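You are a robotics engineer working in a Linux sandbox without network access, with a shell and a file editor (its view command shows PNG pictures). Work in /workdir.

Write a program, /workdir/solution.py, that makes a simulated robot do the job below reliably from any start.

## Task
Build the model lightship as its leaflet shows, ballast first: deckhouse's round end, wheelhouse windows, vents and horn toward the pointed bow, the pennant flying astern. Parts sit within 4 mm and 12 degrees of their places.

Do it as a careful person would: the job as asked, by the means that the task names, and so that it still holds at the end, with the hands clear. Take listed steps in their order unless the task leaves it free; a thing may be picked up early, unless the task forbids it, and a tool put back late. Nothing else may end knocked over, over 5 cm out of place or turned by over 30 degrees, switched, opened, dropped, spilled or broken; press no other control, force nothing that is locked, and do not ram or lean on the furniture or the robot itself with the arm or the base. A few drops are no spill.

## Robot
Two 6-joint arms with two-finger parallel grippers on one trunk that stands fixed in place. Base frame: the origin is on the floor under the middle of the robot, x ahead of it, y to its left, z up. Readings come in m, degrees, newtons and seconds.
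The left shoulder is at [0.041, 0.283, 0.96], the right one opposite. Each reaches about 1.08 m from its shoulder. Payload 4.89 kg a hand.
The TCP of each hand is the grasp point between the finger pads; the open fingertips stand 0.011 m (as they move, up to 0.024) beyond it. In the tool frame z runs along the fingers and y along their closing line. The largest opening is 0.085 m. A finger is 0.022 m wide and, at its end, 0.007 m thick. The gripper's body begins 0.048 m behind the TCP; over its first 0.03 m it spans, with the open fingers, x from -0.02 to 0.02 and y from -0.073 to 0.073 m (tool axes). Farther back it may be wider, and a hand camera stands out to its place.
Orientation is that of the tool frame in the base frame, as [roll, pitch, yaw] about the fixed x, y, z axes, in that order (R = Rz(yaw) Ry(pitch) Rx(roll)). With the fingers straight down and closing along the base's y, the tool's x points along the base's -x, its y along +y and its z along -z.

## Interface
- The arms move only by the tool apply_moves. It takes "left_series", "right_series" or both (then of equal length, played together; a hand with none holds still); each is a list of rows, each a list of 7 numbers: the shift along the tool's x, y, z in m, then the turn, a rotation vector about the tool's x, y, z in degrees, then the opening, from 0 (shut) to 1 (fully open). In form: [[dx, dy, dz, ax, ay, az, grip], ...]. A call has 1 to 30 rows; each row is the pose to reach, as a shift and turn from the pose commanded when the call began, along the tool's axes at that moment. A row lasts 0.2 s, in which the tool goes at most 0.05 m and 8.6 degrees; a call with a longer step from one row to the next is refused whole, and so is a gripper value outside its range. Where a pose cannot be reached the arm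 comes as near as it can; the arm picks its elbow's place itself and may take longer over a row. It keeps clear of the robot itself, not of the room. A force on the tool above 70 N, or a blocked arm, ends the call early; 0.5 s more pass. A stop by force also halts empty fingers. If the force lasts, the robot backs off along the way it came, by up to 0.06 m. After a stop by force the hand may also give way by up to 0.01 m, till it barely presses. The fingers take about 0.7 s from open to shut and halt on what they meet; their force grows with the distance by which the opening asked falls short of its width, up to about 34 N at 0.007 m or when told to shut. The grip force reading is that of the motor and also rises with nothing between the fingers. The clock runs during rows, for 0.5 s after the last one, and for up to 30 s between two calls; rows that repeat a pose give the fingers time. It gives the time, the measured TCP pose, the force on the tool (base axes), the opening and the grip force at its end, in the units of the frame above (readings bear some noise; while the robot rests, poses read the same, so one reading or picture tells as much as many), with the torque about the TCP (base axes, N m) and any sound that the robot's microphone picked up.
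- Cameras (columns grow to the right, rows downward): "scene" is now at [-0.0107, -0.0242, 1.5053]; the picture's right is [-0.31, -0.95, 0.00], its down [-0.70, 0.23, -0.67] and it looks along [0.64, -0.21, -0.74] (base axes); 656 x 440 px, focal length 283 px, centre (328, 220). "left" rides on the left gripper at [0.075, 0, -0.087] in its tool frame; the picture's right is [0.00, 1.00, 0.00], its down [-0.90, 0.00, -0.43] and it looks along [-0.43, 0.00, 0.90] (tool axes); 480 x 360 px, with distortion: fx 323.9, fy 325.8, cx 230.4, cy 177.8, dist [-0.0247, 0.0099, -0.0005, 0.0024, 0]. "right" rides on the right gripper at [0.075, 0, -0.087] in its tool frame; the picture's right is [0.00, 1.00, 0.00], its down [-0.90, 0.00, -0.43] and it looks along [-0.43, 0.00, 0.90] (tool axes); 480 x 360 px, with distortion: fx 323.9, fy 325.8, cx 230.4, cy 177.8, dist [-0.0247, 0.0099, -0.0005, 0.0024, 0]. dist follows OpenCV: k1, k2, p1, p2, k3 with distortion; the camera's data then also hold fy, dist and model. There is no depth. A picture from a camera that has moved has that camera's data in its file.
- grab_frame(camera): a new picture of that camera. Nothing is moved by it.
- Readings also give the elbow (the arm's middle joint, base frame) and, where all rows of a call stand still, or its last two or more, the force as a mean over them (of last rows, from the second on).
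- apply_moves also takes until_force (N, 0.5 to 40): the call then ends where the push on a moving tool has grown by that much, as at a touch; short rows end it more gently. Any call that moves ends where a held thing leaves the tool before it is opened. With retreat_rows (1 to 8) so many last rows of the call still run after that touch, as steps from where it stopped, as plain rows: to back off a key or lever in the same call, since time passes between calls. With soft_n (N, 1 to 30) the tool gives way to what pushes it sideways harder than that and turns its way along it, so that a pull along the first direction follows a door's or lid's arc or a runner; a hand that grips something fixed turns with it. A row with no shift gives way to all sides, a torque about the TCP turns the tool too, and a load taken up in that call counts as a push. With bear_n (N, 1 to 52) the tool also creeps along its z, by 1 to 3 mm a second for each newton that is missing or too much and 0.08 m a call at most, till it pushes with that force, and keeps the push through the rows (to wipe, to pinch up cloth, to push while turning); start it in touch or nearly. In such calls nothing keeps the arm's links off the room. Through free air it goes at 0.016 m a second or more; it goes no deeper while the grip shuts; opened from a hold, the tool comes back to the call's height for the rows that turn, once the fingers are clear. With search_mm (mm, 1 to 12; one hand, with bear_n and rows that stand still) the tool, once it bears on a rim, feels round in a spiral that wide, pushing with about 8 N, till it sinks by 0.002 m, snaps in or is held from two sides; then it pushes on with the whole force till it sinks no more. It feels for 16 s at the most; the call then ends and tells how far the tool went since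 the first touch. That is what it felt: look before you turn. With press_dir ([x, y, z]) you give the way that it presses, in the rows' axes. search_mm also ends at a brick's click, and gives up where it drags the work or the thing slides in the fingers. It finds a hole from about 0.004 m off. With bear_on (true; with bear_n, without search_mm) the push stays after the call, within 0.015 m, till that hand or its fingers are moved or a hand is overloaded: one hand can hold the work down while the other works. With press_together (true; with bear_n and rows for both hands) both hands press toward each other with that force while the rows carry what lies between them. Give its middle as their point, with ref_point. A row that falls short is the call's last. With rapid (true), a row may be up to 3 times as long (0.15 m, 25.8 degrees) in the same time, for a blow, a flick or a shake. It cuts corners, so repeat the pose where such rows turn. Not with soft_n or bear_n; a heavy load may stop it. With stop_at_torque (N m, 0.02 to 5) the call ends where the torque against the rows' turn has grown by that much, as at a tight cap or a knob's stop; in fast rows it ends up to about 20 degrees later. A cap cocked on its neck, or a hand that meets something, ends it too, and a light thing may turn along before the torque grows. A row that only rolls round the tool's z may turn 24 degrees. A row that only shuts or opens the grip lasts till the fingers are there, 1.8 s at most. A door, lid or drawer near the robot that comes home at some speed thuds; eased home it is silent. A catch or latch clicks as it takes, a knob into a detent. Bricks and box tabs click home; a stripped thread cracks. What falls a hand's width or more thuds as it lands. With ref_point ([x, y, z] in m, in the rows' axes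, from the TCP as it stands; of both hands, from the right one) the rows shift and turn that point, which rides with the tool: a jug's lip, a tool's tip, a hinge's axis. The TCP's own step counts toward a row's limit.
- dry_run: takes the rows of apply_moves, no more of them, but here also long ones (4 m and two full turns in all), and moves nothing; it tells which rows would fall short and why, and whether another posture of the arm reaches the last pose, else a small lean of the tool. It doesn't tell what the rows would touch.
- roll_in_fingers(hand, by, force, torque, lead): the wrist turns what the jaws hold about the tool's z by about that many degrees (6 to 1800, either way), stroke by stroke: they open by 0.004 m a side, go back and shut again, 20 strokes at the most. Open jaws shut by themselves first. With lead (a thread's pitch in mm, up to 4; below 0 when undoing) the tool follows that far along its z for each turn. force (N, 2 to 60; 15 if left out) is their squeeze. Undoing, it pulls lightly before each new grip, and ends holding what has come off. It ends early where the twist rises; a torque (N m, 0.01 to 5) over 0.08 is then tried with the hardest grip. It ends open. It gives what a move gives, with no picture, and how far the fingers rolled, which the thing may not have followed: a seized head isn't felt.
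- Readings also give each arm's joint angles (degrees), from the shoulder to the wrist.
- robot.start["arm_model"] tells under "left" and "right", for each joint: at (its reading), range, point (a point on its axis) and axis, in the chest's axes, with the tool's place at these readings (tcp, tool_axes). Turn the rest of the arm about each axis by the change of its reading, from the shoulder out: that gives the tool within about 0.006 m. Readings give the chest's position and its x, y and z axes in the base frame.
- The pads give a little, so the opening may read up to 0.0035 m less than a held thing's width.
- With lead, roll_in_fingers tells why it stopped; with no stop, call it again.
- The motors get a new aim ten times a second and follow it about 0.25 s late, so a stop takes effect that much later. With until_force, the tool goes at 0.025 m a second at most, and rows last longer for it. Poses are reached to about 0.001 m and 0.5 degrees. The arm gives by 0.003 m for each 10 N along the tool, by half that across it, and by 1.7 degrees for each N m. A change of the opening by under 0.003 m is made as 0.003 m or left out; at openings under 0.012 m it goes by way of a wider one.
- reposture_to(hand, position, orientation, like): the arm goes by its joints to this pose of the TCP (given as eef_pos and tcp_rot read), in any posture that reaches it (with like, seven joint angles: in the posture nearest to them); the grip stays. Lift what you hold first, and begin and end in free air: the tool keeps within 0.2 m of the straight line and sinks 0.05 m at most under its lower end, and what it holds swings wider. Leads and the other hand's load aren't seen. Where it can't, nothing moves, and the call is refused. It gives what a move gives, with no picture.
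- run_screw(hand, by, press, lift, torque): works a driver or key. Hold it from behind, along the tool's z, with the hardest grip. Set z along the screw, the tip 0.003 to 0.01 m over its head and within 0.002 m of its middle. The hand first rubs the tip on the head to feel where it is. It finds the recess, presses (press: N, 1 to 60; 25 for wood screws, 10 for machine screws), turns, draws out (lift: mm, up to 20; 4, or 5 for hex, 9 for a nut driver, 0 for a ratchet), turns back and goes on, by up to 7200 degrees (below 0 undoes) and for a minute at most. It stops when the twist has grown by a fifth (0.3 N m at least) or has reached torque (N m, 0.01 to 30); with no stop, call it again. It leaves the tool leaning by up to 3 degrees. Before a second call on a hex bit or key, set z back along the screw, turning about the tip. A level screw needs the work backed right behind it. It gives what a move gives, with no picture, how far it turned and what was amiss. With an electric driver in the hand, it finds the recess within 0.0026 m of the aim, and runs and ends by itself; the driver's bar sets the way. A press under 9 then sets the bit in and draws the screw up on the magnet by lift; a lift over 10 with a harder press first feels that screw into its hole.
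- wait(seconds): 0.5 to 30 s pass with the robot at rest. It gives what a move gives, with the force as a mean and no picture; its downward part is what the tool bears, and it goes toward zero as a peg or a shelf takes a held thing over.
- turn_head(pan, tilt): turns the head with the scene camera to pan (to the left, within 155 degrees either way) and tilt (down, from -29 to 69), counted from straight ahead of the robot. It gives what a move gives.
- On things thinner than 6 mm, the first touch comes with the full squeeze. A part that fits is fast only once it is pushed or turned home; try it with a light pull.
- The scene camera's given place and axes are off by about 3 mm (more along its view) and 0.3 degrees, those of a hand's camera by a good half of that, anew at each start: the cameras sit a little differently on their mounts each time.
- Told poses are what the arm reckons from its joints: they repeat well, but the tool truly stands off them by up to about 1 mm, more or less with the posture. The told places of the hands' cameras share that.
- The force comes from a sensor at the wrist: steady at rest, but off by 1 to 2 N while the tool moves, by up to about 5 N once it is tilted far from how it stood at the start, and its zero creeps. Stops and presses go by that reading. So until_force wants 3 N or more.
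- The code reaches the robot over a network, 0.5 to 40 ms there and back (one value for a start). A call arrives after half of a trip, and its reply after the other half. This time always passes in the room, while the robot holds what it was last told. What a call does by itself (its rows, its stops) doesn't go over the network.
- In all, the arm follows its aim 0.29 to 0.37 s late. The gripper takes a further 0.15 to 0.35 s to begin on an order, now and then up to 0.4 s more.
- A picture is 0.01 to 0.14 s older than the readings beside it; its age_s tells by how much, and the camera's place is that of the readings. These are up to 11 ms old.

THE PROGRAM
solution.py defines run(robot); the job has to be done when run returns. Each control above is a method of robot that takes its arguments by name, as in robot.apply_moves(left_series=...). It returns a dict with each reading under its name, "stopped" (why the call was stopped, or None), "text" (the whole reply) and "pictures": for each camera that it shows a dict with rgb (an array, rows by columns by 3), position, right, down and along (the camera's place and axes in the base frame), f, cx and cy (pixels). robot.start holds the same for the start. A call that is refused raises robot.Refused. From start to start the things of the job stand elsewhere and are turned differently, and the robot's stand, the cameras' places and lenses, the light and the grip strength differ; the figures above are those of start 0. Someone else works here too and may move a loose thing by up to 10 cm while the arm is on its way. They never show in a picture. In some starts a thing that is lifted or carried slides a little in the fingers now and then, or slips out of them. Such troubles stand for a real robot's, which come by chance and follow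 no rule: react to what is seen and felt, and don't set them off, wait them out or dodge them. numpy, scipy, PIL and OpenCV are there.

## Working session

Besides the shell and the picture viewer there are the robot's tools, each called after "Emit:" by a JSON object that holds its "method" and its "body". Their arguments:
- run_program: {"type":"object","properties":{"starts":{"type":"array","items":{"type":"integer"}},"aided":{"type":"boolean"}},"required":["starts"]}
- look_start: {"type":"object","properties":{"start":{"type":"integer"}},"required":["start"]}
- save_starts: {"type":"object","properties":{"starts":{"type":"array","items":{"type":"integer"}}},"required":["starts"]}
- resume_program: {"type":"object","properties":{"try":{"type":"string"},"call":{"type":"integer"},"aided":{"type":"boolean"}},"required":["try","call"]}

Start 0 reads:
clock: 0.0
left_eef_pos: [0.5152, 0.2215, 1.082]
left_tcp_rot: [-180.0, 0.0, -179.9]
left_force: [0.0, 0.0, 0.0]
left_wrist_torque: [0.0, 0.0, 0.0]
left_grip_width: 0.0852
left_grasp_force: 0.0
left_joint angles: [7.9, -1.2, 0.0, 100.1, 98.9, 90.0, 7.9]
left_elbow: [0.05, 0.414, 1.3851]
right_eef_pos: [0.5325, -0.2725, 1.0946]
right_tcp_rot: [180.0, 0.0, 180.0]
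right_force: [0.0, 0.0, 0.0]
right_wrist_torque: [0.0, 0.0, 0.0]
right_grip_width: 0.0852
right_grasp_force: 0.1
right_joint angles: [1.6, -1.7, 0.0, 98.8, 97.1, 90.0, 1.6]
right_elbow: [0.0469, -0.4129, 1.385]
chest position: [-0.0001, -0.0, 0.96]
chest axes: [[1.0, 0.0, 0.0], [0.0, 1.0, 0.0], [0.0, 0.0, 1.0]]
head pan, tilt: [-17.8, 47.7]
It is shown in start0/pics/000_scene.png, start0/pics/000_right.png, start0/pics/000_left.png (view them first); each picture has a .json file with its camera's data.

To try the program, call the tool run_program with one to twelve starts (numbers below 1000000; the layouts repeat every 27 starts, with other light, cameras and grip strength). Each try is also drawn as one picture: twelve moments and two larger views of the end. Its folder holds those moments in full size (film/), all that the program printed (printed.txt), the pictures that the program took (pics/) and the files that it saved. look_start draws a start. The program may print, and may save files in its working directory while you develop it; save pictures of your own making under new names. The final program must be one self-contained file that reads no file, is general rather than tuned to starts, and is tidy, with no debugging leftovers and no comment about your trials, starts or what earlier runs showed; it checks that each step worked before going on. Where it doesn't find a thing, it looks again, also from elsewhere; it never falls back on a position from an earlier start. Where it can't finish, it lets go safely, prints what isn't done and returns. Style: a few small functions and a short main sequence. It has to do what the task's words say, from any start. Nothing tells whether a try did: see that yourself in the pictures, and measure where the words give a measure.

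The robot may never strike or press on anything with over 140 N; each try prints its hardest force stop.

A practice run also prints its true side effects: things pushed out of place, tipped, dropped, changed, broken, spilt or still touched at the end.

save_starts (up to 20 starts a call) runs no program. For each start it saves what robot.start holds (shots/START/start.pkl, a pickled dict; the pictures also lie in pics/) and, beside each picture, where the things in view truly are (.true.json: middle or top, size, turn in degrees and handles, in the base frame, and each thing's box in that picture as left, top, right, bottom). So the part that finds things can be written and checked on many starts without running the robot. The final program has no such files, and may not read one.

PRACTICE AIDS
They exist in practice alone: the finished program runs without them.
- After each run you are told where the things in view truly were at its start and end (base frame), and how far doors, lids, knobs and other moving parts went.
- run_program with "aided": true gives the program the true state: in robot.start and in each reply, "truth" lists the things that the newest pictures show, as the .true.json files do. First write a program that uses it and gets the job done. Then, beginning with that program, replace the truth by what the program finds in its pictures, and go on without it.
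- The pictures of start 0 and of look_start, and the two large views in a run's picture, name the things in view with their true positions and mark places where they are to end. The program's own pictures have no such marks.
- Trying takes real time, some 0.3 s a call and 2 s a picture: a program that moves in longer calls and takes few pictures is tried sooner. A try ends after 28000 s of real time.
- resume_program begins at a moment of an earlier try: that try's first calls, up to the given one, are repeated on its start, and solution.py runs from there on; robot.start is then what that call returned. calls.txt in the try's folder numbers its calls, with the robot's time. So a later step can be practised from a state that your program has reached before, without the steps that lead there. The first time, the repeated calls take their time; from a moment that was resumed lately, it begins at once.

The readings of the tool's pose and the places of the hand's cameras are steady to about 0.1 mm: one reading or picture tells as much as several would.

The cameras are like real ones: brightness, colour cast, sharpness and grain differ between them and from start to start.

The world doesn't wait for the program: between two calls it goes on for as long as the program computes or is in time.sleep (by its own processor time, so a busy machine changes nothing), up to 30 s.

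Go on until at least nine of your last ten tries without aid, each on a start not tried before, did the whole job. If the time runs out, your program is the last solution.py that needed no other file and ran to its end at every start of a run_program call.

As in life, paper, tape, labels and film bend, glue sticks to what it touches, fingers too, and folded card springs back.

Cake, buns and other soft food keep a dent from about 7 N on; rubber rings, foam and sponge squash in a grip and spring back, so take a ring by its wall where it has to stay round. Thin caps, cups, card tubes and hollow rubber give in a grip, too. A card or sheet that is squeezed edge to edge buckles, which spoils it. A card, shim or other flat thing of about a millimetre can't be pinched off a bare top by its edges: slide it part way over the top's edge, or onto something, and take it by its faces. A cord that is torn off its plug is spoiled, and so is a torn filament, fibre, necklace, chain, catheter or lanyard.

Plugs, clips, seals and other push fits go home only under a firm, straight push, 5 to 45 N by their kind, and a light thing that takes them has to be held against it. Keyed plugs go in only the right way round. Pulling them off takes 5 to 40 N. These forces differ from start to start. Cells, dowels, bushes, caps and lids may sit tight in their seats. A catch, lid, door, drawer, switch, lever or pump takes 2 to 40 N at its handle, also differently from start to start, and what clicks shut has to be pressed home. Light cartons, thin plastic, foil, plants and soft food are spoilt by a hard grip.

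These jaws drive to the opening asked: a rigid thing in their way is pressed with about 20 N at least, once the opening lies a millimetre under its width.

```bash
cd /workdir; ls -laR . | head -50; cat start0/pics/*.json; nproc; free -g; python3 -c "import numpy, scipy, cv2, PIL; print(numpy.__version__, scipy.__version__, cv2.__version__, PIL.__version__)"; pip list 2>/dev/null
```

```text
.:
total 16
drwxr-xr-x  4 agent agent 4096 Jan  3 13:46 .
drwxr-xr-x 22 root  root  4096 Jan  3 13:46 ..
drwxr-xr-x  2 agent agent 4096 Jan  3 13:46 pics
drwxr-xr-x  3 agent agent 4096 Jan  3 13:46 start0

./pics:
total 8
drwxr-xr-x 2 agent agent 4096 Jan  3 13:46 .
drwxr-xr-x 4 agent agent 4096 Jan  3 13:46 ..

./start0:
total 12
drwxr-xr-x 3 agent agent 4096 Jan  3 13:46 .
drwxr-xr-x 4 agent agent 4096 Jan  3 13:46 ..
drwxr-xr-x 2 agent agent 4096 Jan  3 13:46 pics

./start0/pics:
total 964
drwxr-xr-x 2 agent agent   4096 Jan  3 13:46 .
drwxr-xr-x 3 agent agent   4096 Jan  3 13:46 ..
-rw-r--r-- 1 agent agent    276 Jan  1  1970 000_left.json
-rw-r--r-- 1 agent agent 244763 Jan  1  1970 000_left.png
-rw-r--r-- 1 agent agent    277 Jan  1  1970 000_right.json
-rw-r--r-- 1 agent agent 232280 Jan  1  1970 000_right.png
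-rw-r--r-- 1 agent agent    199 Jan  1  1970 000_scene.json
-rw-r--r-- 1 agent agent 484728 Jan  1  1970 000_scene.png
{"position": [0.4404, 0.2221, 1.1698], "right": [-0.0003, 1.0, -0.0009], "down": [0.9029, 0.0006, 0.4298], "along": [0.4298, -0.0007, -0.9029], "f": 323.9, "cx": 230.4, "cy": 177.8, "fy": 325.8, "dist": [-0.0247, 0.0099, -0.0005, 0.0024, 0], "model": "radial", "age_s": 0.043}{"position": [0.4573, -0.2726, 1.1808], "right": [0.0007, 1.0, -0.0006], "down": [0.9028, -0.0004, 0.4301], "along": [0.4301, -0.0008, -0.9028], "f": 323.9, "cx": 230.4, "cy": 177.8, "fy": 325.8, "dist": [-0.0247, 0.0099, -0.0005, 0.0024, 0], "model": "radial", "age_s": 0.032}{"position": [-0.0107, -0.0242, 1.5053], "right": [-0.3061, -0.952, 0.0], "down": [-0.7042, 0.2264, -0.6729], "along": [0.6406, -0.206, -0.7397], "f": 282.9, "cx": 328.0, "cy": 220.0, "age_s": 0.048}2
               total        used        free      shared  buff/cache   available
Mem:               3           0           3           0           0           3
Swap:              0           0           0
2.3.5 1.16.1 4.12.0 12.3.0
```

View /workdir/start0/pics/000_scene.png

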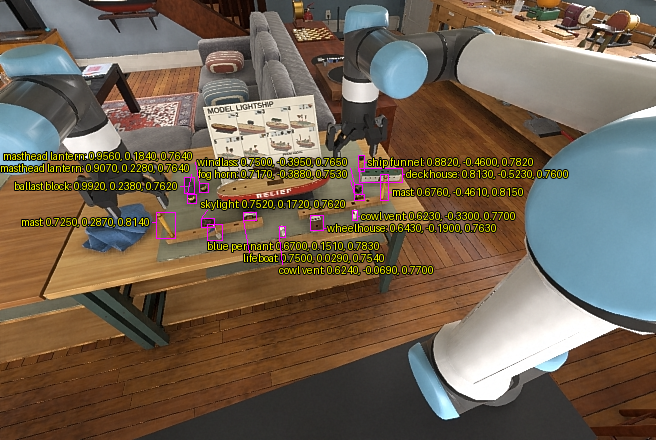

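View /workdir/start0/pics/000_right.png

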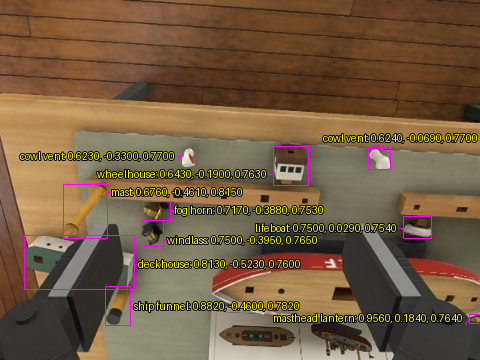

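View /workdir/start0/pics/000_left.png

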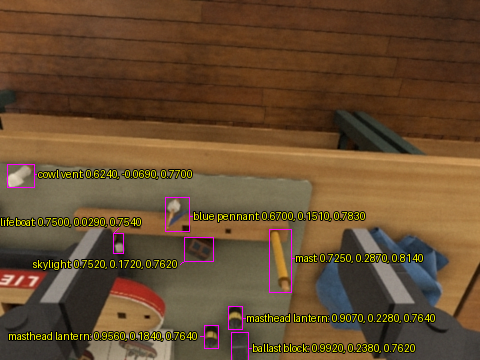

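Emit:
{"method": "save_starts", "body": {"starts": [0,1,2,3,4,5,6,7,8,9,10,11,12,13,14,15,16,17,18,19]}}

```text
shots/0: start.pkl, pics/000_scene.true.json, pics/000_right.true.json, pics/000_left.true.json
shots/1: start.pkl, pics/000_scene.true.json, pics/000_right.true.json, pics/000_left.true.json
shots/2: start.pkl, pics/000_scene.true.json, pics/000_right.true.json, pics/000_left.true.json
shots/3: start.pkl, pics/000_scene.true.json, pics/000_right.true.json, pics/000_left.true.json
shots/4: start.pkl, pics/000_scene.true.json, pics/000_right.true.json, pics/000_left.true.json
shots/5: start.pkl, pics/000_scene.true.json, pics/000_right.true.json, pics/000_left.true.json
shots/6: start.pkl, pics/000_scene.true.json, pics/000_right.true.json, pics/000_left.true.json
shots/7: start.pkl, pics/000_scene.true.json, pics/000_right.true.json, pics/000_left.true.json
shots/8: start.pkl, pics/000_scene.true.json, pics/000_right.true.json, pics/000_left.true.json
shots/9: start.pkl, pics/000_scene.true.json, pics/000_right.true.json, pics/000_left.true.json
shots/10: start.pkl, pics/000_scene.true.json, pics/000_right.true.json, pics/000_left.true.json
shots/11: start.pkl, pics/000_scene.true.json, pics/000_right.true.json, pics/000_left.true.json
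shots/12: start.pkl, pics/000_scene.true.json, pics/000_right.true.json, pics/000_left.true.json
shots/13: start.pkl, pics/000_scene.true.json, pics/000_right.true.json, pics/000_left.true.json
shots/14: start.pkl, pics/000_scene.true.json, pics/000_right.true.json, pics/000_left.true.json
shots/15: start.pkl, pics/000_scene.true.json, pics/000_right.true.json, pics/000_left.true.json
shots/16: start.pkl, pics/000_scene.true.json, pics/000_right.true.json, pics/000_left.true.json
shots/17: start.pkl, pics/000_scene.true.json, pics/000_right.true.json, pics/000_left.true.json
shots/18: start.pkl, pics/000_scene.true.json, pics/000_right.true.json, pics/000_left.true.json
shots/19: start.pkl, pics/000_scene.true.json, pics/000_right.true.json, pics/000_left.true.json
```

Emit:
{"method": "look_start", "body": {"start": 1}}

```text
clock: 0.0
left_eef_pos: [0.5969, 0.2389, 1.0747]
left_tcp_rot: [180.0, 0.0, 180.0]
left_force: [0.0, 0.0, 0.0]
left_wrist_torque: [0.0, 0.0, 0.0]
left_grip_width: 0.0853
left_grasp_force: 0.1
left_joint angles: [5.0, 8.6, 0.0, 90.7, 99.3, 90.0, 4.9]
left_elbow: [0.123, 0.408, 1.3801]
right_eef_pos: [0.5708, -0.2293, 1.1265]
right_tcp_rot: [-180.0, 0.0, -180.0]
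right_force: [0.0, 0.0, 0.0]
right_wrist_torque: [0.0, 0.0, 0.0]
right_grip_width: 0.0853
right_grasp_force: 0.1
right_joint angles: [6.2, 5.0, 0.0, 87.2, 92.2, 90.0, 6.3]
right_elbow: [0.096, -0.4088, 1.3828]
chest position: [-0.0001, 0.0, 0.9601]
chest axes: [[1.0, -0.0001, 0.0], [0.0001, 1.0, 0.0], [0.0, 0.0, 1.0]]
head pan, tilt: [-1.8, 45.8]
pictures: runs/002_start1/pics/000_scene.png, runs/002_start1/pics/000_right.png, runs/002_start1/pics/000_left.png
```

```bash
cd /workdir; cat shots/0/pics/000_scene.true.json; echo; cat shots/0/pics/000_left.true.json | head -c 1500; python3 -c "
import pickle
d=pickle.load(open('shots/0/start.pkl','rb'))
for k,v in d.items():
    if k=='pictures':
        for c,p in v.items(): print(c,{a:(b if a!='rgb' else b.shape) for a,b in p.items()})
    else: print(k,':',v)
"
```

```text
{"time_s": 0.0, "things": [{"name": "ballast block", "centre": [0.992, 0.238, 0.762], "size": [0.06, 0.026, 0.032], "yaw": 5.0, "tilt": 0, "foot_top_z": [0.746, 0.778], "box": [184, 177, 194, 193]}, {"name": "deckhouse", "centre": [0.813, -0.523, 0.76], "size": [0.17, 0.05, 0.03], "yaw": -102.0, "tilt": 4, "foot_top_z": [0.74, 0.781], "box": [359, 168, 402, 182]}, {"name": "blue pennant", "centre": [0.67, 0.151, 0.783], "size": [0.04, 0.012, 0.074], "yaw": -54.0, "tilt": 0, "foot_top_z": [0.746, 0.82], "box": [207, 224, 222, 240]}, {"name": "skylight", "centre": [0.752, 0.172, 0.762], "size": [0.034, 0.03, 0.032], "yaw": 57.0, "tilt": 0, "foot_top_z": [0.746, 0.778], "box": [201, 218, 214, 227]}, {"name": "mast", "centre": [0.725, 0.287, 0.814], "size": [0.016, 0.016, 0.133], "yaw": -94.0, "tilt": 0, "foot_top_z": [0.748, 0.881], "box": [156, 212, 175, 238]}, {"name": "lifeboat", "centre": [0.75, 0.029, 0.754], "size": [0.048, 0.021, 0.032], "yaw": -102.0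, "tilt": 77, "foot_top_z": [0.74, 0.767], "box": [243, 212, 256, 220]}, {"name": "cowl vent", "centre": [0.624, -0.069, 0.77], "size": [0.015, 0.018, 0.049], "yaw": 10.0, "tilt": 0, "foot_top_z": [0.746, 0.795], "box": [279, 226, 285, 237]}, {"name": "ship funnel", "centre": [0.882, -0.46, 0.782], "size": [0.023, 0.023, 0.072], "yaw": 153.0, "tilt": 0, "foot_top_z": [0.746, 0.818], "box": [358, 155, 364, 171]}, {"name": "cowl vent", "centre": [0.623, -0.33, 0.77], "size": [0.015, 0.018, 0.049], "yaw": 115.0, "tilt": 0, "foot_top_z": [0.746, 0.795], "box": [352, 210, 357, 220]}, {"name": "wheelhouse", "centre": [0.643, -0.19, 0.763], "size": [0.036, 0.04, 0.048], "yaw": -4.0, "tilt": 86, "foot_top_z": [0.743, 0.783], "box": [310, 215, 323, 230]}, {"name": "mast", "centre": [0.676, -0.461, 0.815], "size": [0.016, 0.016, 0.133], "yaw": -94.0, "tilt": 0, "foot_top_z": [0.748, 0.881], "box": [380, 174, 388, 200]}, {"name": "fog horn", "centre": [0.717, -0.388, 0.753], "size": [0.028, 0.018, 0.034], "yaw": 151.0, "tilt": 90, "foot_top_z": [0.743, 0.764], "box": [354, 194, 364, 200]}, {"name": "windlass", "centre": [0.75, -0.395, 0.765], "size": [0.022, 0.026, 0.037], "yaw": -61.0, "tilt": 0, "foot_top_z": [0.746, 0.783], "box": [354, 184, 362, 194]}, {"name": "masthead lantern", "centre": [0.907, 0.228, 0.764], "size": [0.024, 0.024, 0.037], "yaw": -147.0, "tilt": 0, "foot_top_z": [0.746, 0.783], "box": [187, 194, 196, 203]}, {"name": "masthead lantern", "centre": [0.956, 0.184, 0.764], "size": [0.024, 0.024, 0.037], "yaw": 155.0, "tilt": 0, "foot_top_z": [0.746, 0.783], "box": [199, 183, 208, 192]}]}
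{"time_s": 0.0, "things": [{"name": "ballast block", "centre": [0.992, 0.238, 0.762], "size": [0.06, 0.026, 0.032], "yaw": 5.0, "tilt": 0, "foot_top_z": [0.746, 0.778], "box": [231, 332, 248, 366]}, {"name": "deckhouse", "centre": [0.813, -0.523, 0.76], "size": [0.17, 0.05, 0.03], "yaw": -102.0, "tilt": 4, "foot_top_z": [0.74, 0.781]}, {"name": "blue pennant", "centre": [0.67, 0.151, 0.783], "size": [0.04, 0.012, 0.074], "yaw": -54.0, "tilt": 0, "foot_top_z": [0.746, 0.82], "box": [165, 197, 189, 231]}, {"name": "skylight", "centre": [0.752, 0.172, 0.762], "size": [0.034, 0.03, 0.032], "yaw": 57.0, "tilt": 0, "foot_top_z": [0.746, 0.778], "box": [184, 237, 213, 261]}, {"name": "mast", "centre": [0.725, 0.287, 0.814], "size": [0.016, 0.016, 0.133], "yaw": -94.0, "tilt": 0, "foot_top_z": [0.748, 0.881], "box": [269, 229, 291, 292]}, {"name": "lifeboat", "centre": [0.75, 0.029, 0.754], "size": [0.048, 0.021, 0.032], "yaw": -102.0, "tilt": 77, "foot_top_z": [0.74, 0.767], "box": [113, 233, 123, 253]}, {"name": "cowl vent", "centre": [0.624, -0.069, 0.77], "size": [0.015, 0.018, 0.049], "yaw": 10.0, "tilt": 0, "foot_top_z": [0.746, 0.795], "box": [7, 164, 34, 187]}, {"name": "ship funnel", "centre": [0.882, -0.46, 0.782], "size": [0.023, 0.023, 0.072], "yaw": 153.0, "tilt": 0, "foot_top_z": [0.746, 0.818]}, {"name": "cowl vent", "centre": [0.623, -0.33, 0.77], "size": [0.015, 0.018, 0.049], "yaw": 115.0, "tilt": 0, "foot_top_z": [0.746, 0.795]}, {"name": "wheelhouse", "centre": [0stopped : None
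text : clock: 0.0
left_eef_pos: [0.5152, 0.2215, 1.082]
left_tcp_rot: [-180.0, 0.0, -179.9]
left_force: [0.0, 0.0, 0.0]
left_wrist_torque: [0.0, 0.0, 0.0]
left_grip_width: 0.0852
left_grasp_force: 0.0
left_joint angles: [7.9, -1.2, 0.0, 100.1, 98.9, 90.0, 7.9]
left_elbow: [0.05, 0.414, 1.3851]
right_eef_pos: [0.5325, -0.2725, 1.0946]
right_tcp_rot: [180.0, 0.0, 180.0]
right_force: [0.0, 0.0, 0.0]
right_wrist_torque: [0.0, 0.0, 0.0]
right_grip_width: 0.0852
right_grasp_force: 0.1
right_joint angles: [1.6, -1.7, 0.0, 98.8, 97.1, 90.0, 1.6]
right_elbow: [0.0469, -0.4129, 1.385]
chest position: [-0.0001, -0.0, 0.96]
chest axes: [[1.0, 0.0, 0.0], [0.0, 1.0, 0.0], [0.0, 0.0, 1.0]]
head pan, tilt: [-17.8, 47.7]
clock : 0.0
left_eef_pos : [0.5152, 0.2215, 1.082]
left_tcp_rot : [-180.0, 0.0, -179.9]
left_force : [0.0, 0.0, 0.0]
left_wrist_torque : [0.0, 0.0, 0.0]
left_grip_width : 0.0852
left_grasp_force : 0.0
left_joint angles : [7.9, -1.2, 0.0, 100.1, 98.9, 90.0, 7.9]
left_elbow : [0.05, 0.414, 1.3851]
right_eef_pos : [0.5325, -0.2725, 1.0946]
right_tcp_rot : [180.0, 0.0, 180.0]
right_force : [0.0, 0.0, 0.0]
right_wrist_torque : [0.0, 0.0, 0.0]
right_grip_width : 0.0852
right_grasp_force : 0.1
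right_joint angles : [1.6, -1.7, 0.0, 98.8, 97.1, 90.0, 1.6]
right_elbow : [0.0469, -0.4129, 1.385]
chest position : [-0.0001, -0.0, 0.96]
chest axes : [[1.0, 0.0, 0.0], [0.0, 1.0, 0.0], [0.0, 0.0, 1.0]]
head pan, tilt : [-17.8, 47.7]
scene {'position': array([-0.0107, -0.0242,  1.5053]), 'right': array([-0.3061, -0.952 ,  0.    ]), 'down': array([-0.7042,  0.2264, -0.6729]), 'along': array([ 0.6406, -0.206 , -0.7397]), 'f': 282.9, 'cx': 328.0, 'cy': 220.0, 'age_s': 0.048, 'rgb': (440, 656, 3)}
right {'position': array([ 0.4573, -0.2726,  1.1808]), 'right': array([ 7.e-04,  1.e+00, -6.e-04]), 'down': array([ 9.028e-01, -4.000e-04,  4.301e-01]), 'along': array([ 4.301e-01, -8.000e-04, -9.028e-01]), 'f': 323.9, 'cx': 230.4, 'cy': 177.8, 'fy': 325.8, 'dist': array([-0.0247,  0.0099, -0.0005,  0.0024,  0.    ]), 'model': 'radial', 'age_s': 0.032, 'rgb': (360, 480, 3)}
left {'position': array([0.4404, 0.2221, 1.1698]), 'right': array([-3.e-04,  1.e+00, -9.e-04]), 'down': array([9.029e-01, 6.000e-04, 4.298e-01]), 'along': array([ 4.298e-01, -7.000e-04, -9.029e-01]), 'f': 323.9, 'cx': 230.4, 'cy': 177.8, 'fy': 325.8, 'dist': array([-0.0247,  0.0099, -0.0005,  0.0024,  0.    ]), 'model': 'radial', 'age_s': 0.043, 'rgb': (360, 480, 3)}
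arm_model : {'left': {'at': [7.88, -1.21, 0.0, 100.15, 98.92, 89.97, 7.94], 'range': [[-170.0, 170.0], [-95.0, 112.0], [0.0, 0.0], [2.0, 164.0], [-66.0, 273.0], [-170.0, 170.0], [-175.0, 175.0]], 'point': [[0.06, 0.42, 0.0], [0.0411, 0.2833, 0.0], [0.0411, 0.2833, 0.0], [0.0501, 0.4143, 0.4249], [0.4337, 0.3612, 0.364], [0.4163, 0.2354, 0.364], [0.5154, 0.2217, 0.264]], 'axis': [[0.0, 0.0, -1.0], [0.137, 0.9906, 0.0], [0.0, 0.0, 0.0], [0.137, 0.9906, 0.0], [-0.137, -0.9906, 0.0], [0.9906, -0.137, -0.0003], [0.0003, 0.0004, 1.0]], 'slides': [False, False, False, False, False, False, False], 'tcp': [0.5153, 0.2216, 0.122], 'tool_axes': [[-1.0, -0.0011, 0.0003], [-0.0011, 1.0, -0.0004], [-0.0003, -0.0004, -1.0]]}, 'right': {'at': [1.64, -1.69, 0.0, 98.76, 97.06, 89.99, 1.62], 'range': [[-170.0, 170.0], [-95.0, 112.0], [0.0, 0.0], [2.0, 164.0], [-66.0, 273.0], [-170.0, 170.0], [-175.0, 175.0]], 'point': [[0.06, -0.42, 0.0], [0.0561, -0.2821, 0.0], [0.0561, -0.2821, 0.0], [0.0473, -0.4134, 0.4248], [0.4362, -0.4022, 0.3766], [0.4325, -0.2753, 0.3766], [0.5325, -0.2724, 0.2765]], 'axis': [[0.0, 0.0, 1.0], [-0.0286, 0.9996, 0.0], [0.0, 0.0, 0.0], [-0.0286, 0.9996, 0.0], [0.0286, -0.9996, 0.0], [-0.9996, -0.0286, 0.0002], [-0.0002, 0.0001, -1.0]], 'slides': [False, False, False, False, False, False, False], 'tcp': [0.5324, -0.2724, 0.1345], 'tool_axes': [[-1.0, -0.0003, 0.0002], [-0.0003, 1.0, 0.0001], [-0.0002, 0.0001, -1.0]]}}
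```

View /workdir/runs/002_start1/pics/000_scene.png

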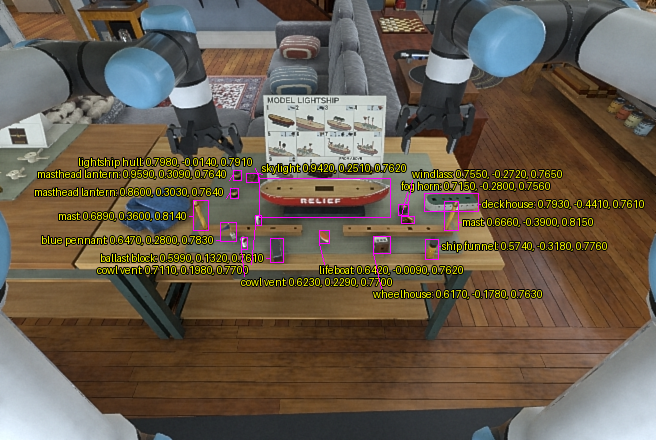

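View /workdir/shots/0/pics/000_scene.png

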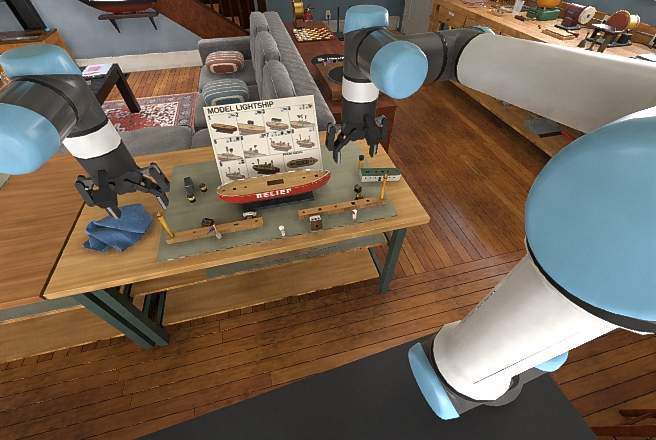

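Emit:
{"method": "save_starts", "body": {"starts": [20,21,22,23,24,25,26,27,28,54]}}

```text
shots/20: start.pkl, pics/000_scene.true.json, pics/000_right.true.json, pics/000_left.true.json
shots/21: start.pkl, pics/000_scene.true.json, pics/000_right.true.json, pics/000_left.true.json
shots/22: start.pkl, pics/000_scene.true.json, pics/000_right.true.json, pics/000_left.true.json
shots/23: start.pkl, pics/000_scene.true.json, pics/000_right.true.json, pics/000_left.true.json
shots/24: start.pkl, pics/000_scene.true.json, pics/000_right.true.json, pics/000_left.true.json
shots/25: start.pkl, pics/000_scene.true.json, pics/000_right.true.json, pics/000_left.true.json
shots/26: start.pkl, pics/000_scene.true.json, pics/000_right.true.json, pics/000_left.true.json
shots/27: start.pkl, pics/000_scene.true.json, pics/000_right.true.json, pics/000_left.true.json
shots/28: start.pkl, pics/000_scene.true.json, pics/000_right.true.json, pics/000_left.true.json
shots/54: start.pkl, pics/000_scene.true.json, pics/000_right.true.json, pics/000_left.true.json
```

```bash
cd /workdir; cat > tab.py <<'E'
import json,glob,collections,sys
T=collections.defaultdict(list)
for s in list(range(29))+[54]:
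    seen={}
    for c in ['scene','left','right']:
        try: d=json.load(open(f'shots/{s}/pics/000_{c}.true.json'))
        except: continue
        for t in d['things']:
            seen[(t['name'],tuple(t['centre']))]=t
        for k in d:
            if k not in('things','time_s'): print(s,k,d[k])
    for t in seen.values():
        T[t['name']].append((s,t))
for n,l in T.items():
    print('==',n,l[0][1]['size'],len(l))
    print('; '.join(f"{s}:{t['centre'][0]:.3f},{t['centre'][1]:.3f},{t['centre'][2]:.3f} y{t['yaw']:.0f} t{t['tilt']}" for s,t in l))
    print(set(tuple(t['size']) for s,t in l), set(k for s,t in l for k in t))
E
python3 tab.py
```

```text
== ballast block [0.06, 0.026, 0.032] 30
0:0.992,0.238,0.762 y5 t0; 1:0.599,0.132,0.761 y12 t11; 2:0.691,0.299,0.762 y90 t0; 3:0.793,0.155,0.762 y113 t0; 4:0.581,0.323,0.762 y-25 t0; 5:0.866,0.367,0.762 y-62 t0; 6:0.768,0.334,0.762 y-12 t0; 7:0.766,0.353,0.762 y133 t0; 8:0.904,0.392,0.762 y174 t0; 9:0.882,0.203,0.762 y179 t0; 10:0.607,0.255,0.762 y-137 t0; 11:0.927,0.309,0.762 y-98 t0; 12:0.762,0.223,0.762 y-117 t0; 13:0.692,0.377,0.762 y-178 t0; 14:0.905,0.139,0.762 y-49 t0; 15:0.544,0.196,0.762 y155 t0; 16:0.589,0.445,0.761 y142 t11; 17:0.697,0.254,0.762 y-167 t0; 18:0.536,0.028,0.759 y-99 t17; 19:0.652,0.317,0.762 y-30 t0; 20:0.835,0.250,0.762 y59 t0; 21:0.850,0.125,0.762 y-127 t0; 22:0.554,0.205,0.760 y-69 t11; 23:0.626,0.146,0.762 y-49 t0; 24:0.799,0.234,0.762 y-55 t0; 25:0.635,0.174,0.762 y149 t0; 26:0.762,0.132,0.762 y124 t0; 27:0.992,0.238,0.762 y5 t0; 28:0.599,0.132,0.761 y12 t11; 54:0.992,0.238,0.762 y5 t0
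{(0.06, 0.026, 0.032)} {'tilt', 'foot_top_z', 'name', 'box', 'size', 'centre', 'yaw'}
== deckhouse [0.17, 0.05, 0.03] 30
0:0.813,-0.523,0.760 y-102 t4; 1:0.793,-0.441,0.761 y96 t4; 2:0.801,-0.391,0.761 y-52 t0; 3:0.526,-0.544,0.760 y-90 t6; 4:0.847,-0.344,0.761 y-85 t0; 5:0.779,-0.303,0.761 y121 t0; 6:0.901,-0.320,0.761 y71 t0; 7:0.851,-0.300,0.761 y55 t0; 8:0.859,-0.309,0.761 y-90 t0; 9:0.859,-0.400,0.761 y43 t0; 10:0.750,-0.329,0.761 y-98 t0; 11:0.734,-0.356,0.761 y60 t0; 12:0.884,-0.328,0.761 y-170 t0; 13:0.847,-0.201,0.761 y-159 t0; 14:0.808,-0.502,0.761 y137 t0; 15:0.781,-0.482,0.761 y80 t0; 16:0.930,-0.309,0.761 y2 t0; 17:0.798,-0.396,0.761 y-114 t0; 18:0.840,-0.467,0.761 y-154 t0; 19:0.809,-0.465,0.761 y-46 t0; 20:0.733,-0.514,0.760 y104 t4; 21:0.865,-0.482,0.761 y76 t0; 22:0.761,-0.482,0.761 y-29 t0; 23:0.732,-0.493,0.761 y89 t0; 24:0.944,-0.382,0.761 y76 t0; 25:0.768,-0.550,0.761 y-77 t0; 26:0.792,-0.576,0.761 y-99 t0; 27:0.813,-0.523,0.760 y-102 t4; 28:0.793,-0.441,0.761 y96 t4; 54:0.813,-0.523,0.760 y-102 t4
{(0.17, 0.05, 0.03)} {'tilt', 'foot_top_z', 'name', 'box', 'size', 'centre', 'yaw'}
== blue pennant [0.04, 0.012, 0.074] 30
0:0.670,0.151,0.783 y-54 t0; 1:0.647,0.280,0.783 y-55 t0; 2:0.801,0.314,0.783 y116 t0; 3:0.678,0.182,0.783 y-36 t0; 4:0.586,0.121,0.777 y116 t0; 5:0.674,0.386,0.783 y-91 t0; 6:0.567,0.413,0.783 y1 t0; 7:0.641,0.401,0.783 y-75 t0; 8:0.561,0.474,0.783 y164 t0; 9:0.870,0.252,0.783 y-100 t0; 10:0.592,0.311,0.783 y-30 t0; 11:0.779,0.277,0.783 y65 t0; 12:0.627,0.230,0.783 y-89 t0; 13:0.597,0.309,0.783 y-3 t0; 14:0.551,0.071,0.777 y-156 t0; 15:0.535,0.283,0.777 y-179 t0; 16:0.596,0.294,0.777 y-132 t0; 17:0.792,0.240,0.783 y-163 t0; 18:0.617,0.175,0.783 y-148 t0; 19:0.676,0.215,0.783 y145 t0; 20:0.556,0.291,0.783 y130 t0; 21:0.757,0.113,0.783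 y-90 t0; 22:0.910,0.268,0.783 y-156 t0; 23:0.654,0.219,0.783 y-93 t0; 24:0.608,0.199,0.783 y15 t0; 25:0.745,0.163,0.783 y-42 t0; 26:0.641,0.183,0.783 y-147 t0; 27:0.670,0.151,0.783 y-54 t0; 28:0.647,0.280,0.783 y-55 t0; 54:0.670,0.151,0.783 y-54 t0
{(0.04, 0.012, 0.074)} {'tilt', 'foot_top_z', 'name', 'box', 'size', 'centre', 'yaw'}
== skylight [0.034, 0.03, 0.032] 30
0:0.752,0.172,0.762 y57 t0; 1:0.942,0.251,0.762 y66 t0; 2:0.564,0.285,0.762 y-100 t0; 3:0.600,0.089,0.762 y72 t0; 4:0.619,0.223,0.762 y-179 t85; 5:0.500,0.443,0.756 y113 t0; 6:0.737,-0.005,0.760 y-162 t46; 7:0.508,0.435,0.756 y78 t0; 8:0.674,0.405,0.762 y100 t0; 9:0.596,0.128,0.762 y20 t0; 10:0.553,0.142,0.756 y-112 t0; 11:0.579,0.256,0.756 y14 t0; 12:0.629,0.154,0.762 y-122 t0; 13:0.875,0.360,0.762 y-123 t0; 14:0.744,0.064,0.762 y-114 t0; 15:0.738,0.153,0.762 y176 t0; 16:0.905,0.299,0.762 y-53 t0; 17:0.576,0.177,0.762 y-78 t0; 18:0.791,0.152,0.762 y17 t0; 19:0.596,0.061,0.756 y-36 t85; 20:0.579,0.206,0.762 y48 t0; 21:0.659,0.095,0.762 y-60 t0; 22:0.855,0.232,0.762 y78 t0; 23:0.918,0.160,0.762 y167 t0; 24:0.631,0.264,0.762 y116 t0; 25:0.645,0.067,0.762 y-151 t0; 26:0.582,-0.174,0.756 y-113 t0; 27:0.752,0.172,0.762 y57 t0; 28:0.942,0.251,0.762 y66 t0; 54:0.752,0.172,0.762 y57 t0
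{(0.034, 0.03, 0.032)} {'tilt', 'foot_top_z', 'name', 'box', 'size', 'centre', 'yaw'}
== mast [0.016, 0.016, 0.133] 60
0:0.725,0.287,0.814 y-94 t0; 0:0.676,-0.461,0.815 y-94 t0; 1:0.689,0.360,0.814 y-92 t0; 1:0.666,-0.390,0.815 y-92 t0; 2:0.628,0.343,0.814 y-84 t0; 2:0.704,-0.403,0.815 y-84 t0; 3:0.650,0.232,0.814 y-94 t0; 3:0.599,-0.516,0.815 y-94 t0; 4:0.652,0.340,0.814 y-85 t0; 4:0.712,-0.407,0.815 y-85 t0; 5:0.593,0.443,0.814 y-84 t0; 5:0.669,-0.303,0.815 y-84 t0; 6:0.654,0.431,0.814 y-84 t0; 6:0.739,-0.314,0.815 y-84 t0; 7:0.599,0.447,0.814 y-84 t0; 7:0.673,-0.299,0.815 y-84 t0; 8:0.627,0.441,0.814 y-86 t0; 8:0.679,-0.307,0.815 y-86 t0; 9:0.666,0.277,0.814 y-91 t0; 9:0.646,-0.473,0.815 y-92 t0; 10:0.662,0.410,0.814 y-94 t0; 10:0.608,-0.339,0.815 y-94 t0; 11:0.681,0.386,0.814 y-94 t0; 11:0.629,-0.363,0.815 y-94 t0; 12:0.665,0.317,0.814 y-84 t0; 12:0.748,-0.429,0.815 y-84 t0; 13:0.642,0.454,0.814 y-90 t0; 13:0.643,-0.296,0.815 y-90 t0; 14:0.636,0.184,0.814 y-96 t0; 14:0.559,-0.562,0.815 y-96 t0; 15:0.610,0.280,0.814 y-90 t0; 15:0.606,-0.470,0.815 y-90 t0; 16:0.665,0.399,0.814 y-85 t0; 16:0.730,-0.348,0.815 y-85 t0; 17:0.631,0.307,0.814 y-93 t0; 17:0.589,-0.442,0.815 y-93 t0; 18:0.638,0.250,0.814 y-92 t0; 18:0.618,-0.500,0.815 y-92 t0; 19:0.719,0.270,0.814 y-96 t0; 19:0.645,-0.476,0.815 y-96 t0; 20:0.623,0.290,0.814 y-91 t0; 20:0.608,-0.460,0.815 y-91 t0; 21:0.707,0.234,0.814 y-95 t0; 21:0.643,-0.513,0.815 y-95 t0; 22:0.651,0.307,0.814 y-93 t0; 22:0.613,-0.442,0.815 y-93 t0; 23:0.697,0.258,0.814 y-96 t0; 23:0.621,-0.488,0.815 y-96 t0; 24:0.660,0.333,0.814 y-85 t0; 24:0.725,-0.415,0.815 y-85 t0; 25:0.709,0.210,0.814 y-97 t0; 25:0.621,-0.534,0.815 y-97 t0; 26:0.695,0.217,0.814 y-93 t0; 26:0.654,-0.532,0.815 y-93 t0; 27:0.725,0.287,0.814 y-94 t0; 27:0.676,-0.461,0.815 y-94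 t0; 28:0.689,0.360,0.814 y-92 t0; 28:0.666,-0.390,0.815 y-92 t0; 54:0.725,0.287,0.814 y-94 t0; 54:0.676,-0.461,0.815 y-94 t0
{(0.016, 0.016, 0.133)} {'tilt', 'foot_top_z', 'name', 'box', 'size', 'centre', 'yaw'}
== lifeboat [0.048, 0.021, 0.032] 30
0:0.750,0.029,0.754 y-102 t77; 1:0.642,-0.009,0.762 y32 t0; 2:0.616,0.064,0.762 y112 t0; 3:0.560,0.032,0.762 y-106 t0; 4:0.624,0.022,0.762 y112 t0; 5:0.649,0.298,0.754 y-72 t77; 6:0.619,0.077,0.762 y-47 t0; 7:0.584,0.188,0.762 y76 t0; 8:0.607,0.243,0.762 y-21 t0; 9:0.688,-0.073,0.762 y-104 t0; 10:0.623,0.032,0.762 y105 t0; 11:0.594,0.117,0.762 y130 t0; 12:0.894,0.127,0.762 y-72 t0; 13:0.615,0.161,0.762 y66 t0; 14:0.565,-0.132,0.762 y9 t0; 15:0.566,0.049,0.762 y50 t0; 16:0.665,0.029,0.762 y36 t0; 17:0.824,0.077,0.762 y-119 t0; 18:0.603,-0.141,0.762 y75 t0; 19:0.681,-0.104,0.762 y-63 t0; 20:0.571,-0.073,0.762 y-21 t0; 21:0.689,0.025,0.770 y-95 t0; 22:0.578,0.024,0.762 y-9 t0; 23:0.682,-0.080,0.762 y-117 t0; 24:0.615,0.035,0.762 y-149 t0; 25:0.682,-0.161,0.762 y5 t0; 26:0.684,0.007,0.770 y-93 t0; 27:0.750,0.029,0.754 y-102 t77; 28:0.642,-0.009,0.762 y32 t0; 54:0.750,0.029,0.754 y-102 t77
{(0.048, 0.021, 0.032)} {'tilt', 'foot_top_z', 'name', 'box', 'size', 'centre', 'yaw'}
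== cowl vent [0.015, 0.018, 0.049] 57
0:0.624,-0.069,0.770 y10 t0; 0:0.623,-0.330,0.770 y115 t0; 1:0.711,0.198,0.770 y-110 t0; 1:0.623,0.229,0.770 y-132 t0; 2:0.695,0.120,0.770 y118 t0; 2:0.628,-0.332,0.770 y-23 t0; 3:0.682,0.061,0.770 y76 t0; 3:0.699,-0.417,0.771 y-15 t0; 4:0.705,-0.002,0.770 y-180 t0; 4:0.663,-0.380,0.753 y-84 t90; 5:0.556,0.073,0.770 y-19 t0; 5:0.532,0.128,0.764 y-74 t0; 6:0.724,0.093,0.770 y149 t0; 6:0.782,-0.254,0.771 y-141 t0; 7:0.828,0.263,0.770 y104 t0; 7:0.850,-0.027,0.771 y60 t0; 8:0.677,0.072,0.770 y-81 t0; 8:0.559,0.283,0.770 y-86 t0; 9:0.592,-0.014,0.770 y37 t0; 9:0.593,-0.239,0.770 y177 t0; 10:0.692,0.216,0.770 y-23 t0; 10:0.566,-0.249,0.770 y176 t0; 11:0.685,0.059,0.770 y30 t0; 11:0.686,-0.169,0.770 y31 t0; 12:0.917,0.036,0.770 y-1 t0; 12:0.889,-0.275,0.771 y114 t0; 13:0.668,0.075,0.770 y163 t0; 13:0.550,0.248,0.764 y-136 t0; 14:0.519,-0.430,0.770 y17 t0; 15:0.645,0.005,0.770 y25 t0; 15:0.654,-0.166,0.770 y-28 t0; 16:0.651,0.167,0.770 y19 t0; 16:0.791,-0.292,0.771 y-17 t0; 17:0.513,-0.141,0.764 y-7 t0; 18:0.594,0.048,0.770 y81 t0; 18:0.577,0.109,0.770 y-138 t0; 19:0.625,-0.025,0.770 y-150 t0; 19:0.715,-0.179,0.770 y25 t0; 20:0.575,0.046,0.770 y-13 t0; 20:0.549,-0.256,0.770 y-102 t0; 21:0.677,-0.162,0.770 y-10 t0; 21:0.709,-0.382,0.771 y-173 t0; 22:0.620,-0.082,0.770 y113 t0; 22:0.662,-0.205,0.770 y94 t0; 23:0.610,0.095,0.770 y-19 t0; 23:0.817,-0.442,0.771 y-87 t0; 24:0.639,0.115,0.770 y33 t0; 25:0.611,-0.164,0.770 y125 t0; 25:0.558,-0.161,0.747 y11 t90; 26:0.709,-0.159,0.770 y169 t0; 26:0.586,-0.327,0.770 y-15 t0; 27:0.624,-0.069,0.770 y10 t0; 27:0.623,-0.330,0.770 y115 t0; 28:0.711,0.198,0.770 y-110 t0; 28:0.623,0.229,0.770 y-132 t0; 54:0.624,-0.069,0.770 y10 t0; 54:0.623,-0.330,0.770 y115 t0
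{(0.015, 0.018, 0.049)} {'tilt', 'foot_top_z', 'name', 'box', 'size', 'centre', 'yaw'}
== ship funnel [0.023, 0.023, 0.072] 30
0:0.882,-0.460,0.782 y153 t0; 1:0.574,-0.318,0.776 y-32 t0; 2:0.647,-0.406,0.782 y160 t0; 3:0.547,-0.368,0.782 y23 t0; 4:0.786,-0.414,0.782 y13 t0; 5:0.735,-0.188,0.782 y110 t0; 6:0.680,-0.315,0.782 y102 t0; 7:0.720,-0.298,0.782 y180 t0; 8:0.857,-0.025,0.782 y80 t0; 9:0.579,-0.161,0.782 y76 t0; 10:0.525,-0.286,0.776 y-39 t0; 11:0.854,-0.074,0.782 y178 t0; 12:0.904,-0.390,0.782 y-141 t0; 13:0.728,-0.270,0.782 y18 t0; 14:0.628,-0.575,0.782 y-121 t0; 15:0.576,-0.401,0.782 y26 t0; 16:0.643,-0.351,0.776 y-117 t0; 17:0.667,-0.343,0.782 y-150 t0; 18:0.535,-0.241,0.776 y45 t0; 19:0.617,-0.226,0.782 y-156 t0; 20:0.703,-0.326,0.782 y-157 t0; 21:0.750,-0.497,0.782 y168 t0; 22:0.551,-0.291,0.757 y83 t92; 23:0.857,-0.405,0.782 y-177 t0; 24:0.722,-0.463,0.776 y62 t0; 25:0.554,-0.427,0.782 y23 t0; 26:0.738,-0.434,0.782 y-50 t0; 27:0.882,-0.460,0.782 y153 t0; 28:0.574,-0.318,0.776 y-32 t0; 54:0.882,-0.460,0.782 y153 t0
{(0.023, 0.023, 0.072)} {'tilt', 'foot_top_z', 'name', 'box', 'size', 'centre', 'yaw'}
== wheelhouse [0.036, 0.04, 0.048] 30
0:0.643,-0.190,0.763 y-4 t86; 1:0.617,-0.178,0.763 y6 t86; 2:0.914,-0.290,0.770 y31 t0; 3:0.647,-0.506,0.770 y53 t0; 4:0.945,-0.356,0.770 y46 t0; 5:0.872,-0.249,0.770 y143 t0; 6:0.801,-0.301,0.770 y89 t0; 7:0.714,-0.216,0.770 y50 t0; 8:0.924,-0.177,0.770 y-4 t0; 9:0.594,-0.292,0.770 y121 t0; 10:0.557,-0.177,0.770 y-29 t0; 11:0.846,-0.363,0.770 y178 t0; 12:0.636,-0.129,0.770 y164 t0; 13:0.775,-0.383,0.757 y-80 t86; 14:0.522,-0.335,0.770 y105 t0; 15:0.528,-0.329,0.770 y-123 t0; 16:0.658,-0.296,0.770 y-171 t0; 17:0.553,-0.523,0.759 y-2 t86; 18:0.681,-0.504,0.770 y-119 t0; 19:0.712,-0.402,0.765 y54 t86; 20:0.836,-0.427,0.770 y-81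 t0; 21:0.599,-0.455,0.770 y20 t0; 22:0.610,-0.496,0.764 y135 t0; 23:0.562,-0.278,0.763 y66 t86; 24:0.637,-0.155,0.770 y160 t0; 25:0.677,-0.405,0.770 y-8 t0; 26:0.891,-0.488,0.770 y71 t0; 27:0.643,-0.190,0.763 y-4 t86; 28:0.617,-0.178,0.763 y6 t86; 54:0.643,-0.190,0.763 y-4 t86
{(0.036, 0.04, 0.048)} {'tilt', 'foot_top_z', 'name', 'box', 'size', 'centre', 'yaw'}
== fog horn [0.028, 0.018, 0.034] 28
0:0.717,-0.388,0.753 y151 t90; 1:0.715,-0.280,0.756 y-92 t43; 2:0.773,-0.274,0.756 y-7 t43; 3:0.549,-0.241,0.756 y-113 t43; 4:0.652,-0.270,0.756 y5 t43; 5:0.791,-0.158,0.756 y60 t43; 6:0.679,-0.207,0.756 y-9 t43; 7:0.597,-0.229,0.756 y135 t43; 8:0.745,-0.302,0.756 y-117 t43; 9:0.562,-0.394,0.750 y-9 t90; 10:0.536,0.092,0.747 y-126 t90; 11:0.856,-0.286,0.756 y93 t43; 12:0.683,-0.338,0.756 y97 t43; 15:0.535,-0.469,0.756 y-147 t43; 16:0.954,-0.242,0.756 y-54 t43; 17:0.558,-0.349,0.753 y126 t90; 18:0.566,-0.295,0.756 y111 t43; 19:0.586,-0.069,0.750 y174 t43; 20:0.527,-0.447,0.753 y53 t29; 21:0.714,-0.457,0.756 y43 t43; 22:0.542,-0.196,0.750 y-15 t90; 23:0.676,-0.500,0.756 y45 t43; 24:0.742,-0.374,0.764 y-106 t9; 25:0.857,-0.491,0.756 y121 t43; 26:0.558,-0.468,0.754 y-161 t90; 27:0.717,-0.388,0.753 y151 t90; 28:0.715,-0.280,0.756 y-92 t43; 54:0.717,-0.388,0.753 y151 t90
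{(0.028, 0.018, 0.034)} {'tilt', 'foot_top_z', 'name', 'box', 'size', 'centre', 'yaw'}
== windlass [0.022, 0.026, 0.037] 30
0:0.750,-0.395,0.765 y-61 t0; 1:0.755,-0.272,0.765 y12 t0; 2:0.627,-0.139,0.764 y-158 t0; 3:0.801,-0.439,0.765 y84 t0; 4:0.601,-0.120,0.758 y80 t0; 5:0.627,-0.187,0.764 y-10 t0; 6:0.660,-0.034,0.764 y-108 t0; 7:0.845,-0.160,0.765 y-95 t0; 8:0.625,-0.174,0.764 y-43 t0; 9:0.680,-0.200,0.764 y1 t0; 10:0.684,-0.246,0.765 y136 t0; 11:0.577,-0.236,0.764 y-110 t0; 12:0.929,-0.245,0.765 y65 t0; 13:0.552,-0.257,0.758 y155 t0; 14:0.625,-0.501,0.765 y-146 t0; 15:0.649,-0.433,0.765 y-139 t0; 16:0.605,0.050,0.758 y-28 t0; 17:0.710,-0.422,0.765 y129 t0; 18:0.719,-0.426,0.765 y98 t0; 19:0.618,-0.433,0.764 y61 t0; 20:0.815,-0.282,0.765 y-93 t0; 21:0.578,-0.198,0.758 y-116 t0; 22:0.562,-0.373,0.764 y-30 t0; 23:0.561,-0.414,0.764 y-133 t0; 24:0.655,-0.335,0.764 y-142 t0; 25:0.681,-0.460,0.765 y-31 t0; 26:0.626,-0.386,0.764 y-110 t0; 27:0.750,-0.395,0.765 y-61 t0; 28:0.755,-0.272,0.765 y12 t0; 54:0.750,-0.395,0.765 y-61 t0
{(0.022, 0.026, 0.037)} {'tilt', 'foot_top_z', 'name', 'box', 'size', 'centre', 'yaw'}
== masthead lantern [0.024, 0.024, 0.037] 60
0:0.907,0.228,0.764 y-147 t0; 0:0.956,0.184,0.764 y155 t0; 1:0.959,0.309,0.764 y113 t0; 1:0.860,0.303,0.764 y-134 t0; 2:0.558,0.117,0.761 y29 t19; 2:0.879,0.264,0.764 y119 t0; 3:0.861,0.133,0.764 y-32 t0; 3:0.709,0.099,0.764 y52 t0; 4:0.881,0.321,0.764 y30 t0; 4:0.694,0.269,0.764 y108 t0; 5:0.864,0.461,0.764 y-52 t0; 5:0.529,0.342,0.764 y65 t0; 6:0.697,0.364,0.764 y-155 t0; 6:0.875,0.387,0.764 y-9 t0; 7:0.849,0.342,0.764 y53 t0; 7:0.553,0.345,0.764 y-73 t0; 8:0.724,0.354,0.764 y-136 t0; 8:0.847,0.324,0.764 y127 t0; 9:0.573,0.229,0.758 y-156 t0; 9:0.570,0.340,0.752 y50 t88; 10:0.707,0.289,0.764 y-177 t0; 10:0.830,0.269,0.764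 y180 t0; 11:0.634,0.303,0.764 y-139 t0; 11:0.590,0.419,0.758 y162 t0; 12:0.869,0.283,0.764 y-95 t0; 12:0.933,0.249,0.764 y102 t0; 13:0.742,0.322,0.764 y81 t0; 13:0.592,0.360,0.764 y113 t0; 14:0.835,0.063,0.764 y58 t0; 14:0.673,0.087,0.764 y-159 t0; 15:0.650,0.202,0.764 y-154 t0; 15:0.796,0.244,0.764 y118 t0; 16:0.913,0.383,0.764 y-118 t0; 16:0.704,0.367,0.764 y167 t0; 17:0.885,0.218,0.764 y9 t0; 17:0.728,0.171,0.764 y-91 t0; 18:0.678,0.204,0.764 y-80 t0; 18:0.891,0.156,0.764 y-66 t0; 19:0.783,0.212,0.764 y124 t0; 19:0.922,0.188,0.764 y-101 t0; 20:0.846,0.180,0.764 y-56 t0; 20:0.527,0.151,0.761 y96 t17; 21:0.787,0.178,0.764 y-11 t0; 21:0.901,0.073,0.764 y-125 t0; 22:0.701,0.235,0.764 y92 t0; 22:0.811,0.260,0.764 y156 t0; 23:0.719,0.166,0.764 y-72 t0; 23:0.846,0.203,0.764 y170 t0; 24:0.880,0.310,0.764 y82 t0; 24:0.873,0.192,0.764 y103 t0; 25:0.946,0.140,0.764 y-34 t0; 25:0.890,0.144,0.764 y59 t0; 26:0.644,0.069,0.764 y76 t0; 26:0.574,-0.042,0.752 y-77 t88; 27:0.907,0.228,0.764 y-147 t0; 27:0.956,0.184,0.764 y155 t0; 28:0.959,0.309,0.764 y113 t0; 28:0.860,0.303,0.764 y-134 t0; 54:0.907,0.228,0.764 y-147 t0; 54:0.956,0.184,0.764 y155 t0
{(0.024, 0.024, 0.037)} {'tilt', 'foot_top_z', 'name', 'box', 'size', 'centre', 'yaw'}
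== lightship hull [0.42, 0.1, 0.091] 22
1:0.798,-0.014,0.791 y-92 t0; 2:0.785,-0.013,0.791 y-84 t0; 3:0.745,-0.145,0.791 y-94 t0; 4:0.801,-0.019,0.791 y-85 t0; 5:0.750,0.087,0.791 y-84 t0; 6:0.815,0.077,0.791 y-84 t0; 7:0.755,0.091,0.791 y-84 t0; 9:0.776,-0.096,0.791 y-92 t0; 11:0.775,0.008,0.791 y-94 t0; 12:0.825,-0.038,0.791 y-84 t0; 13:0.762,0.084,0.791 y-90 t0; 14:0.717,-0.196,0.791 y-96 t0; 15:0.728,-0.091,0.791 y-90 t0; 17:0.730,-0.069,0.791 y-93 t0; 18:0.748,-0.123,0.791 y-92 t0; 19:0.802,-0.110,0.791 y-96 t0; 21:0.795,-0.145,0.791 y-95 t0; 22:0.752,-0.069,0.791 y-93 t0; 23:0.779,-0.123,0.791 y-96 t0; 24:0.812,-0.026,0.791 y-85 t0; 26:0.795,-0.160,0.791 y-93 t0; 27:0.820,-0.090,0.791 y-94 t0
{(0.42, 0.1, 0.091)} {'tilt', 'foot_top_z', 'name', 'box', 'size', 'centre', 'yaw'}Traceback (most recent call last):
  File "/workdir/tab.py", line 15, in <module>
    print('==',n,l[0][1]['size'],len(l))
                 ~~~~~~~^^^^^^^^
KeyError: 'size'
```

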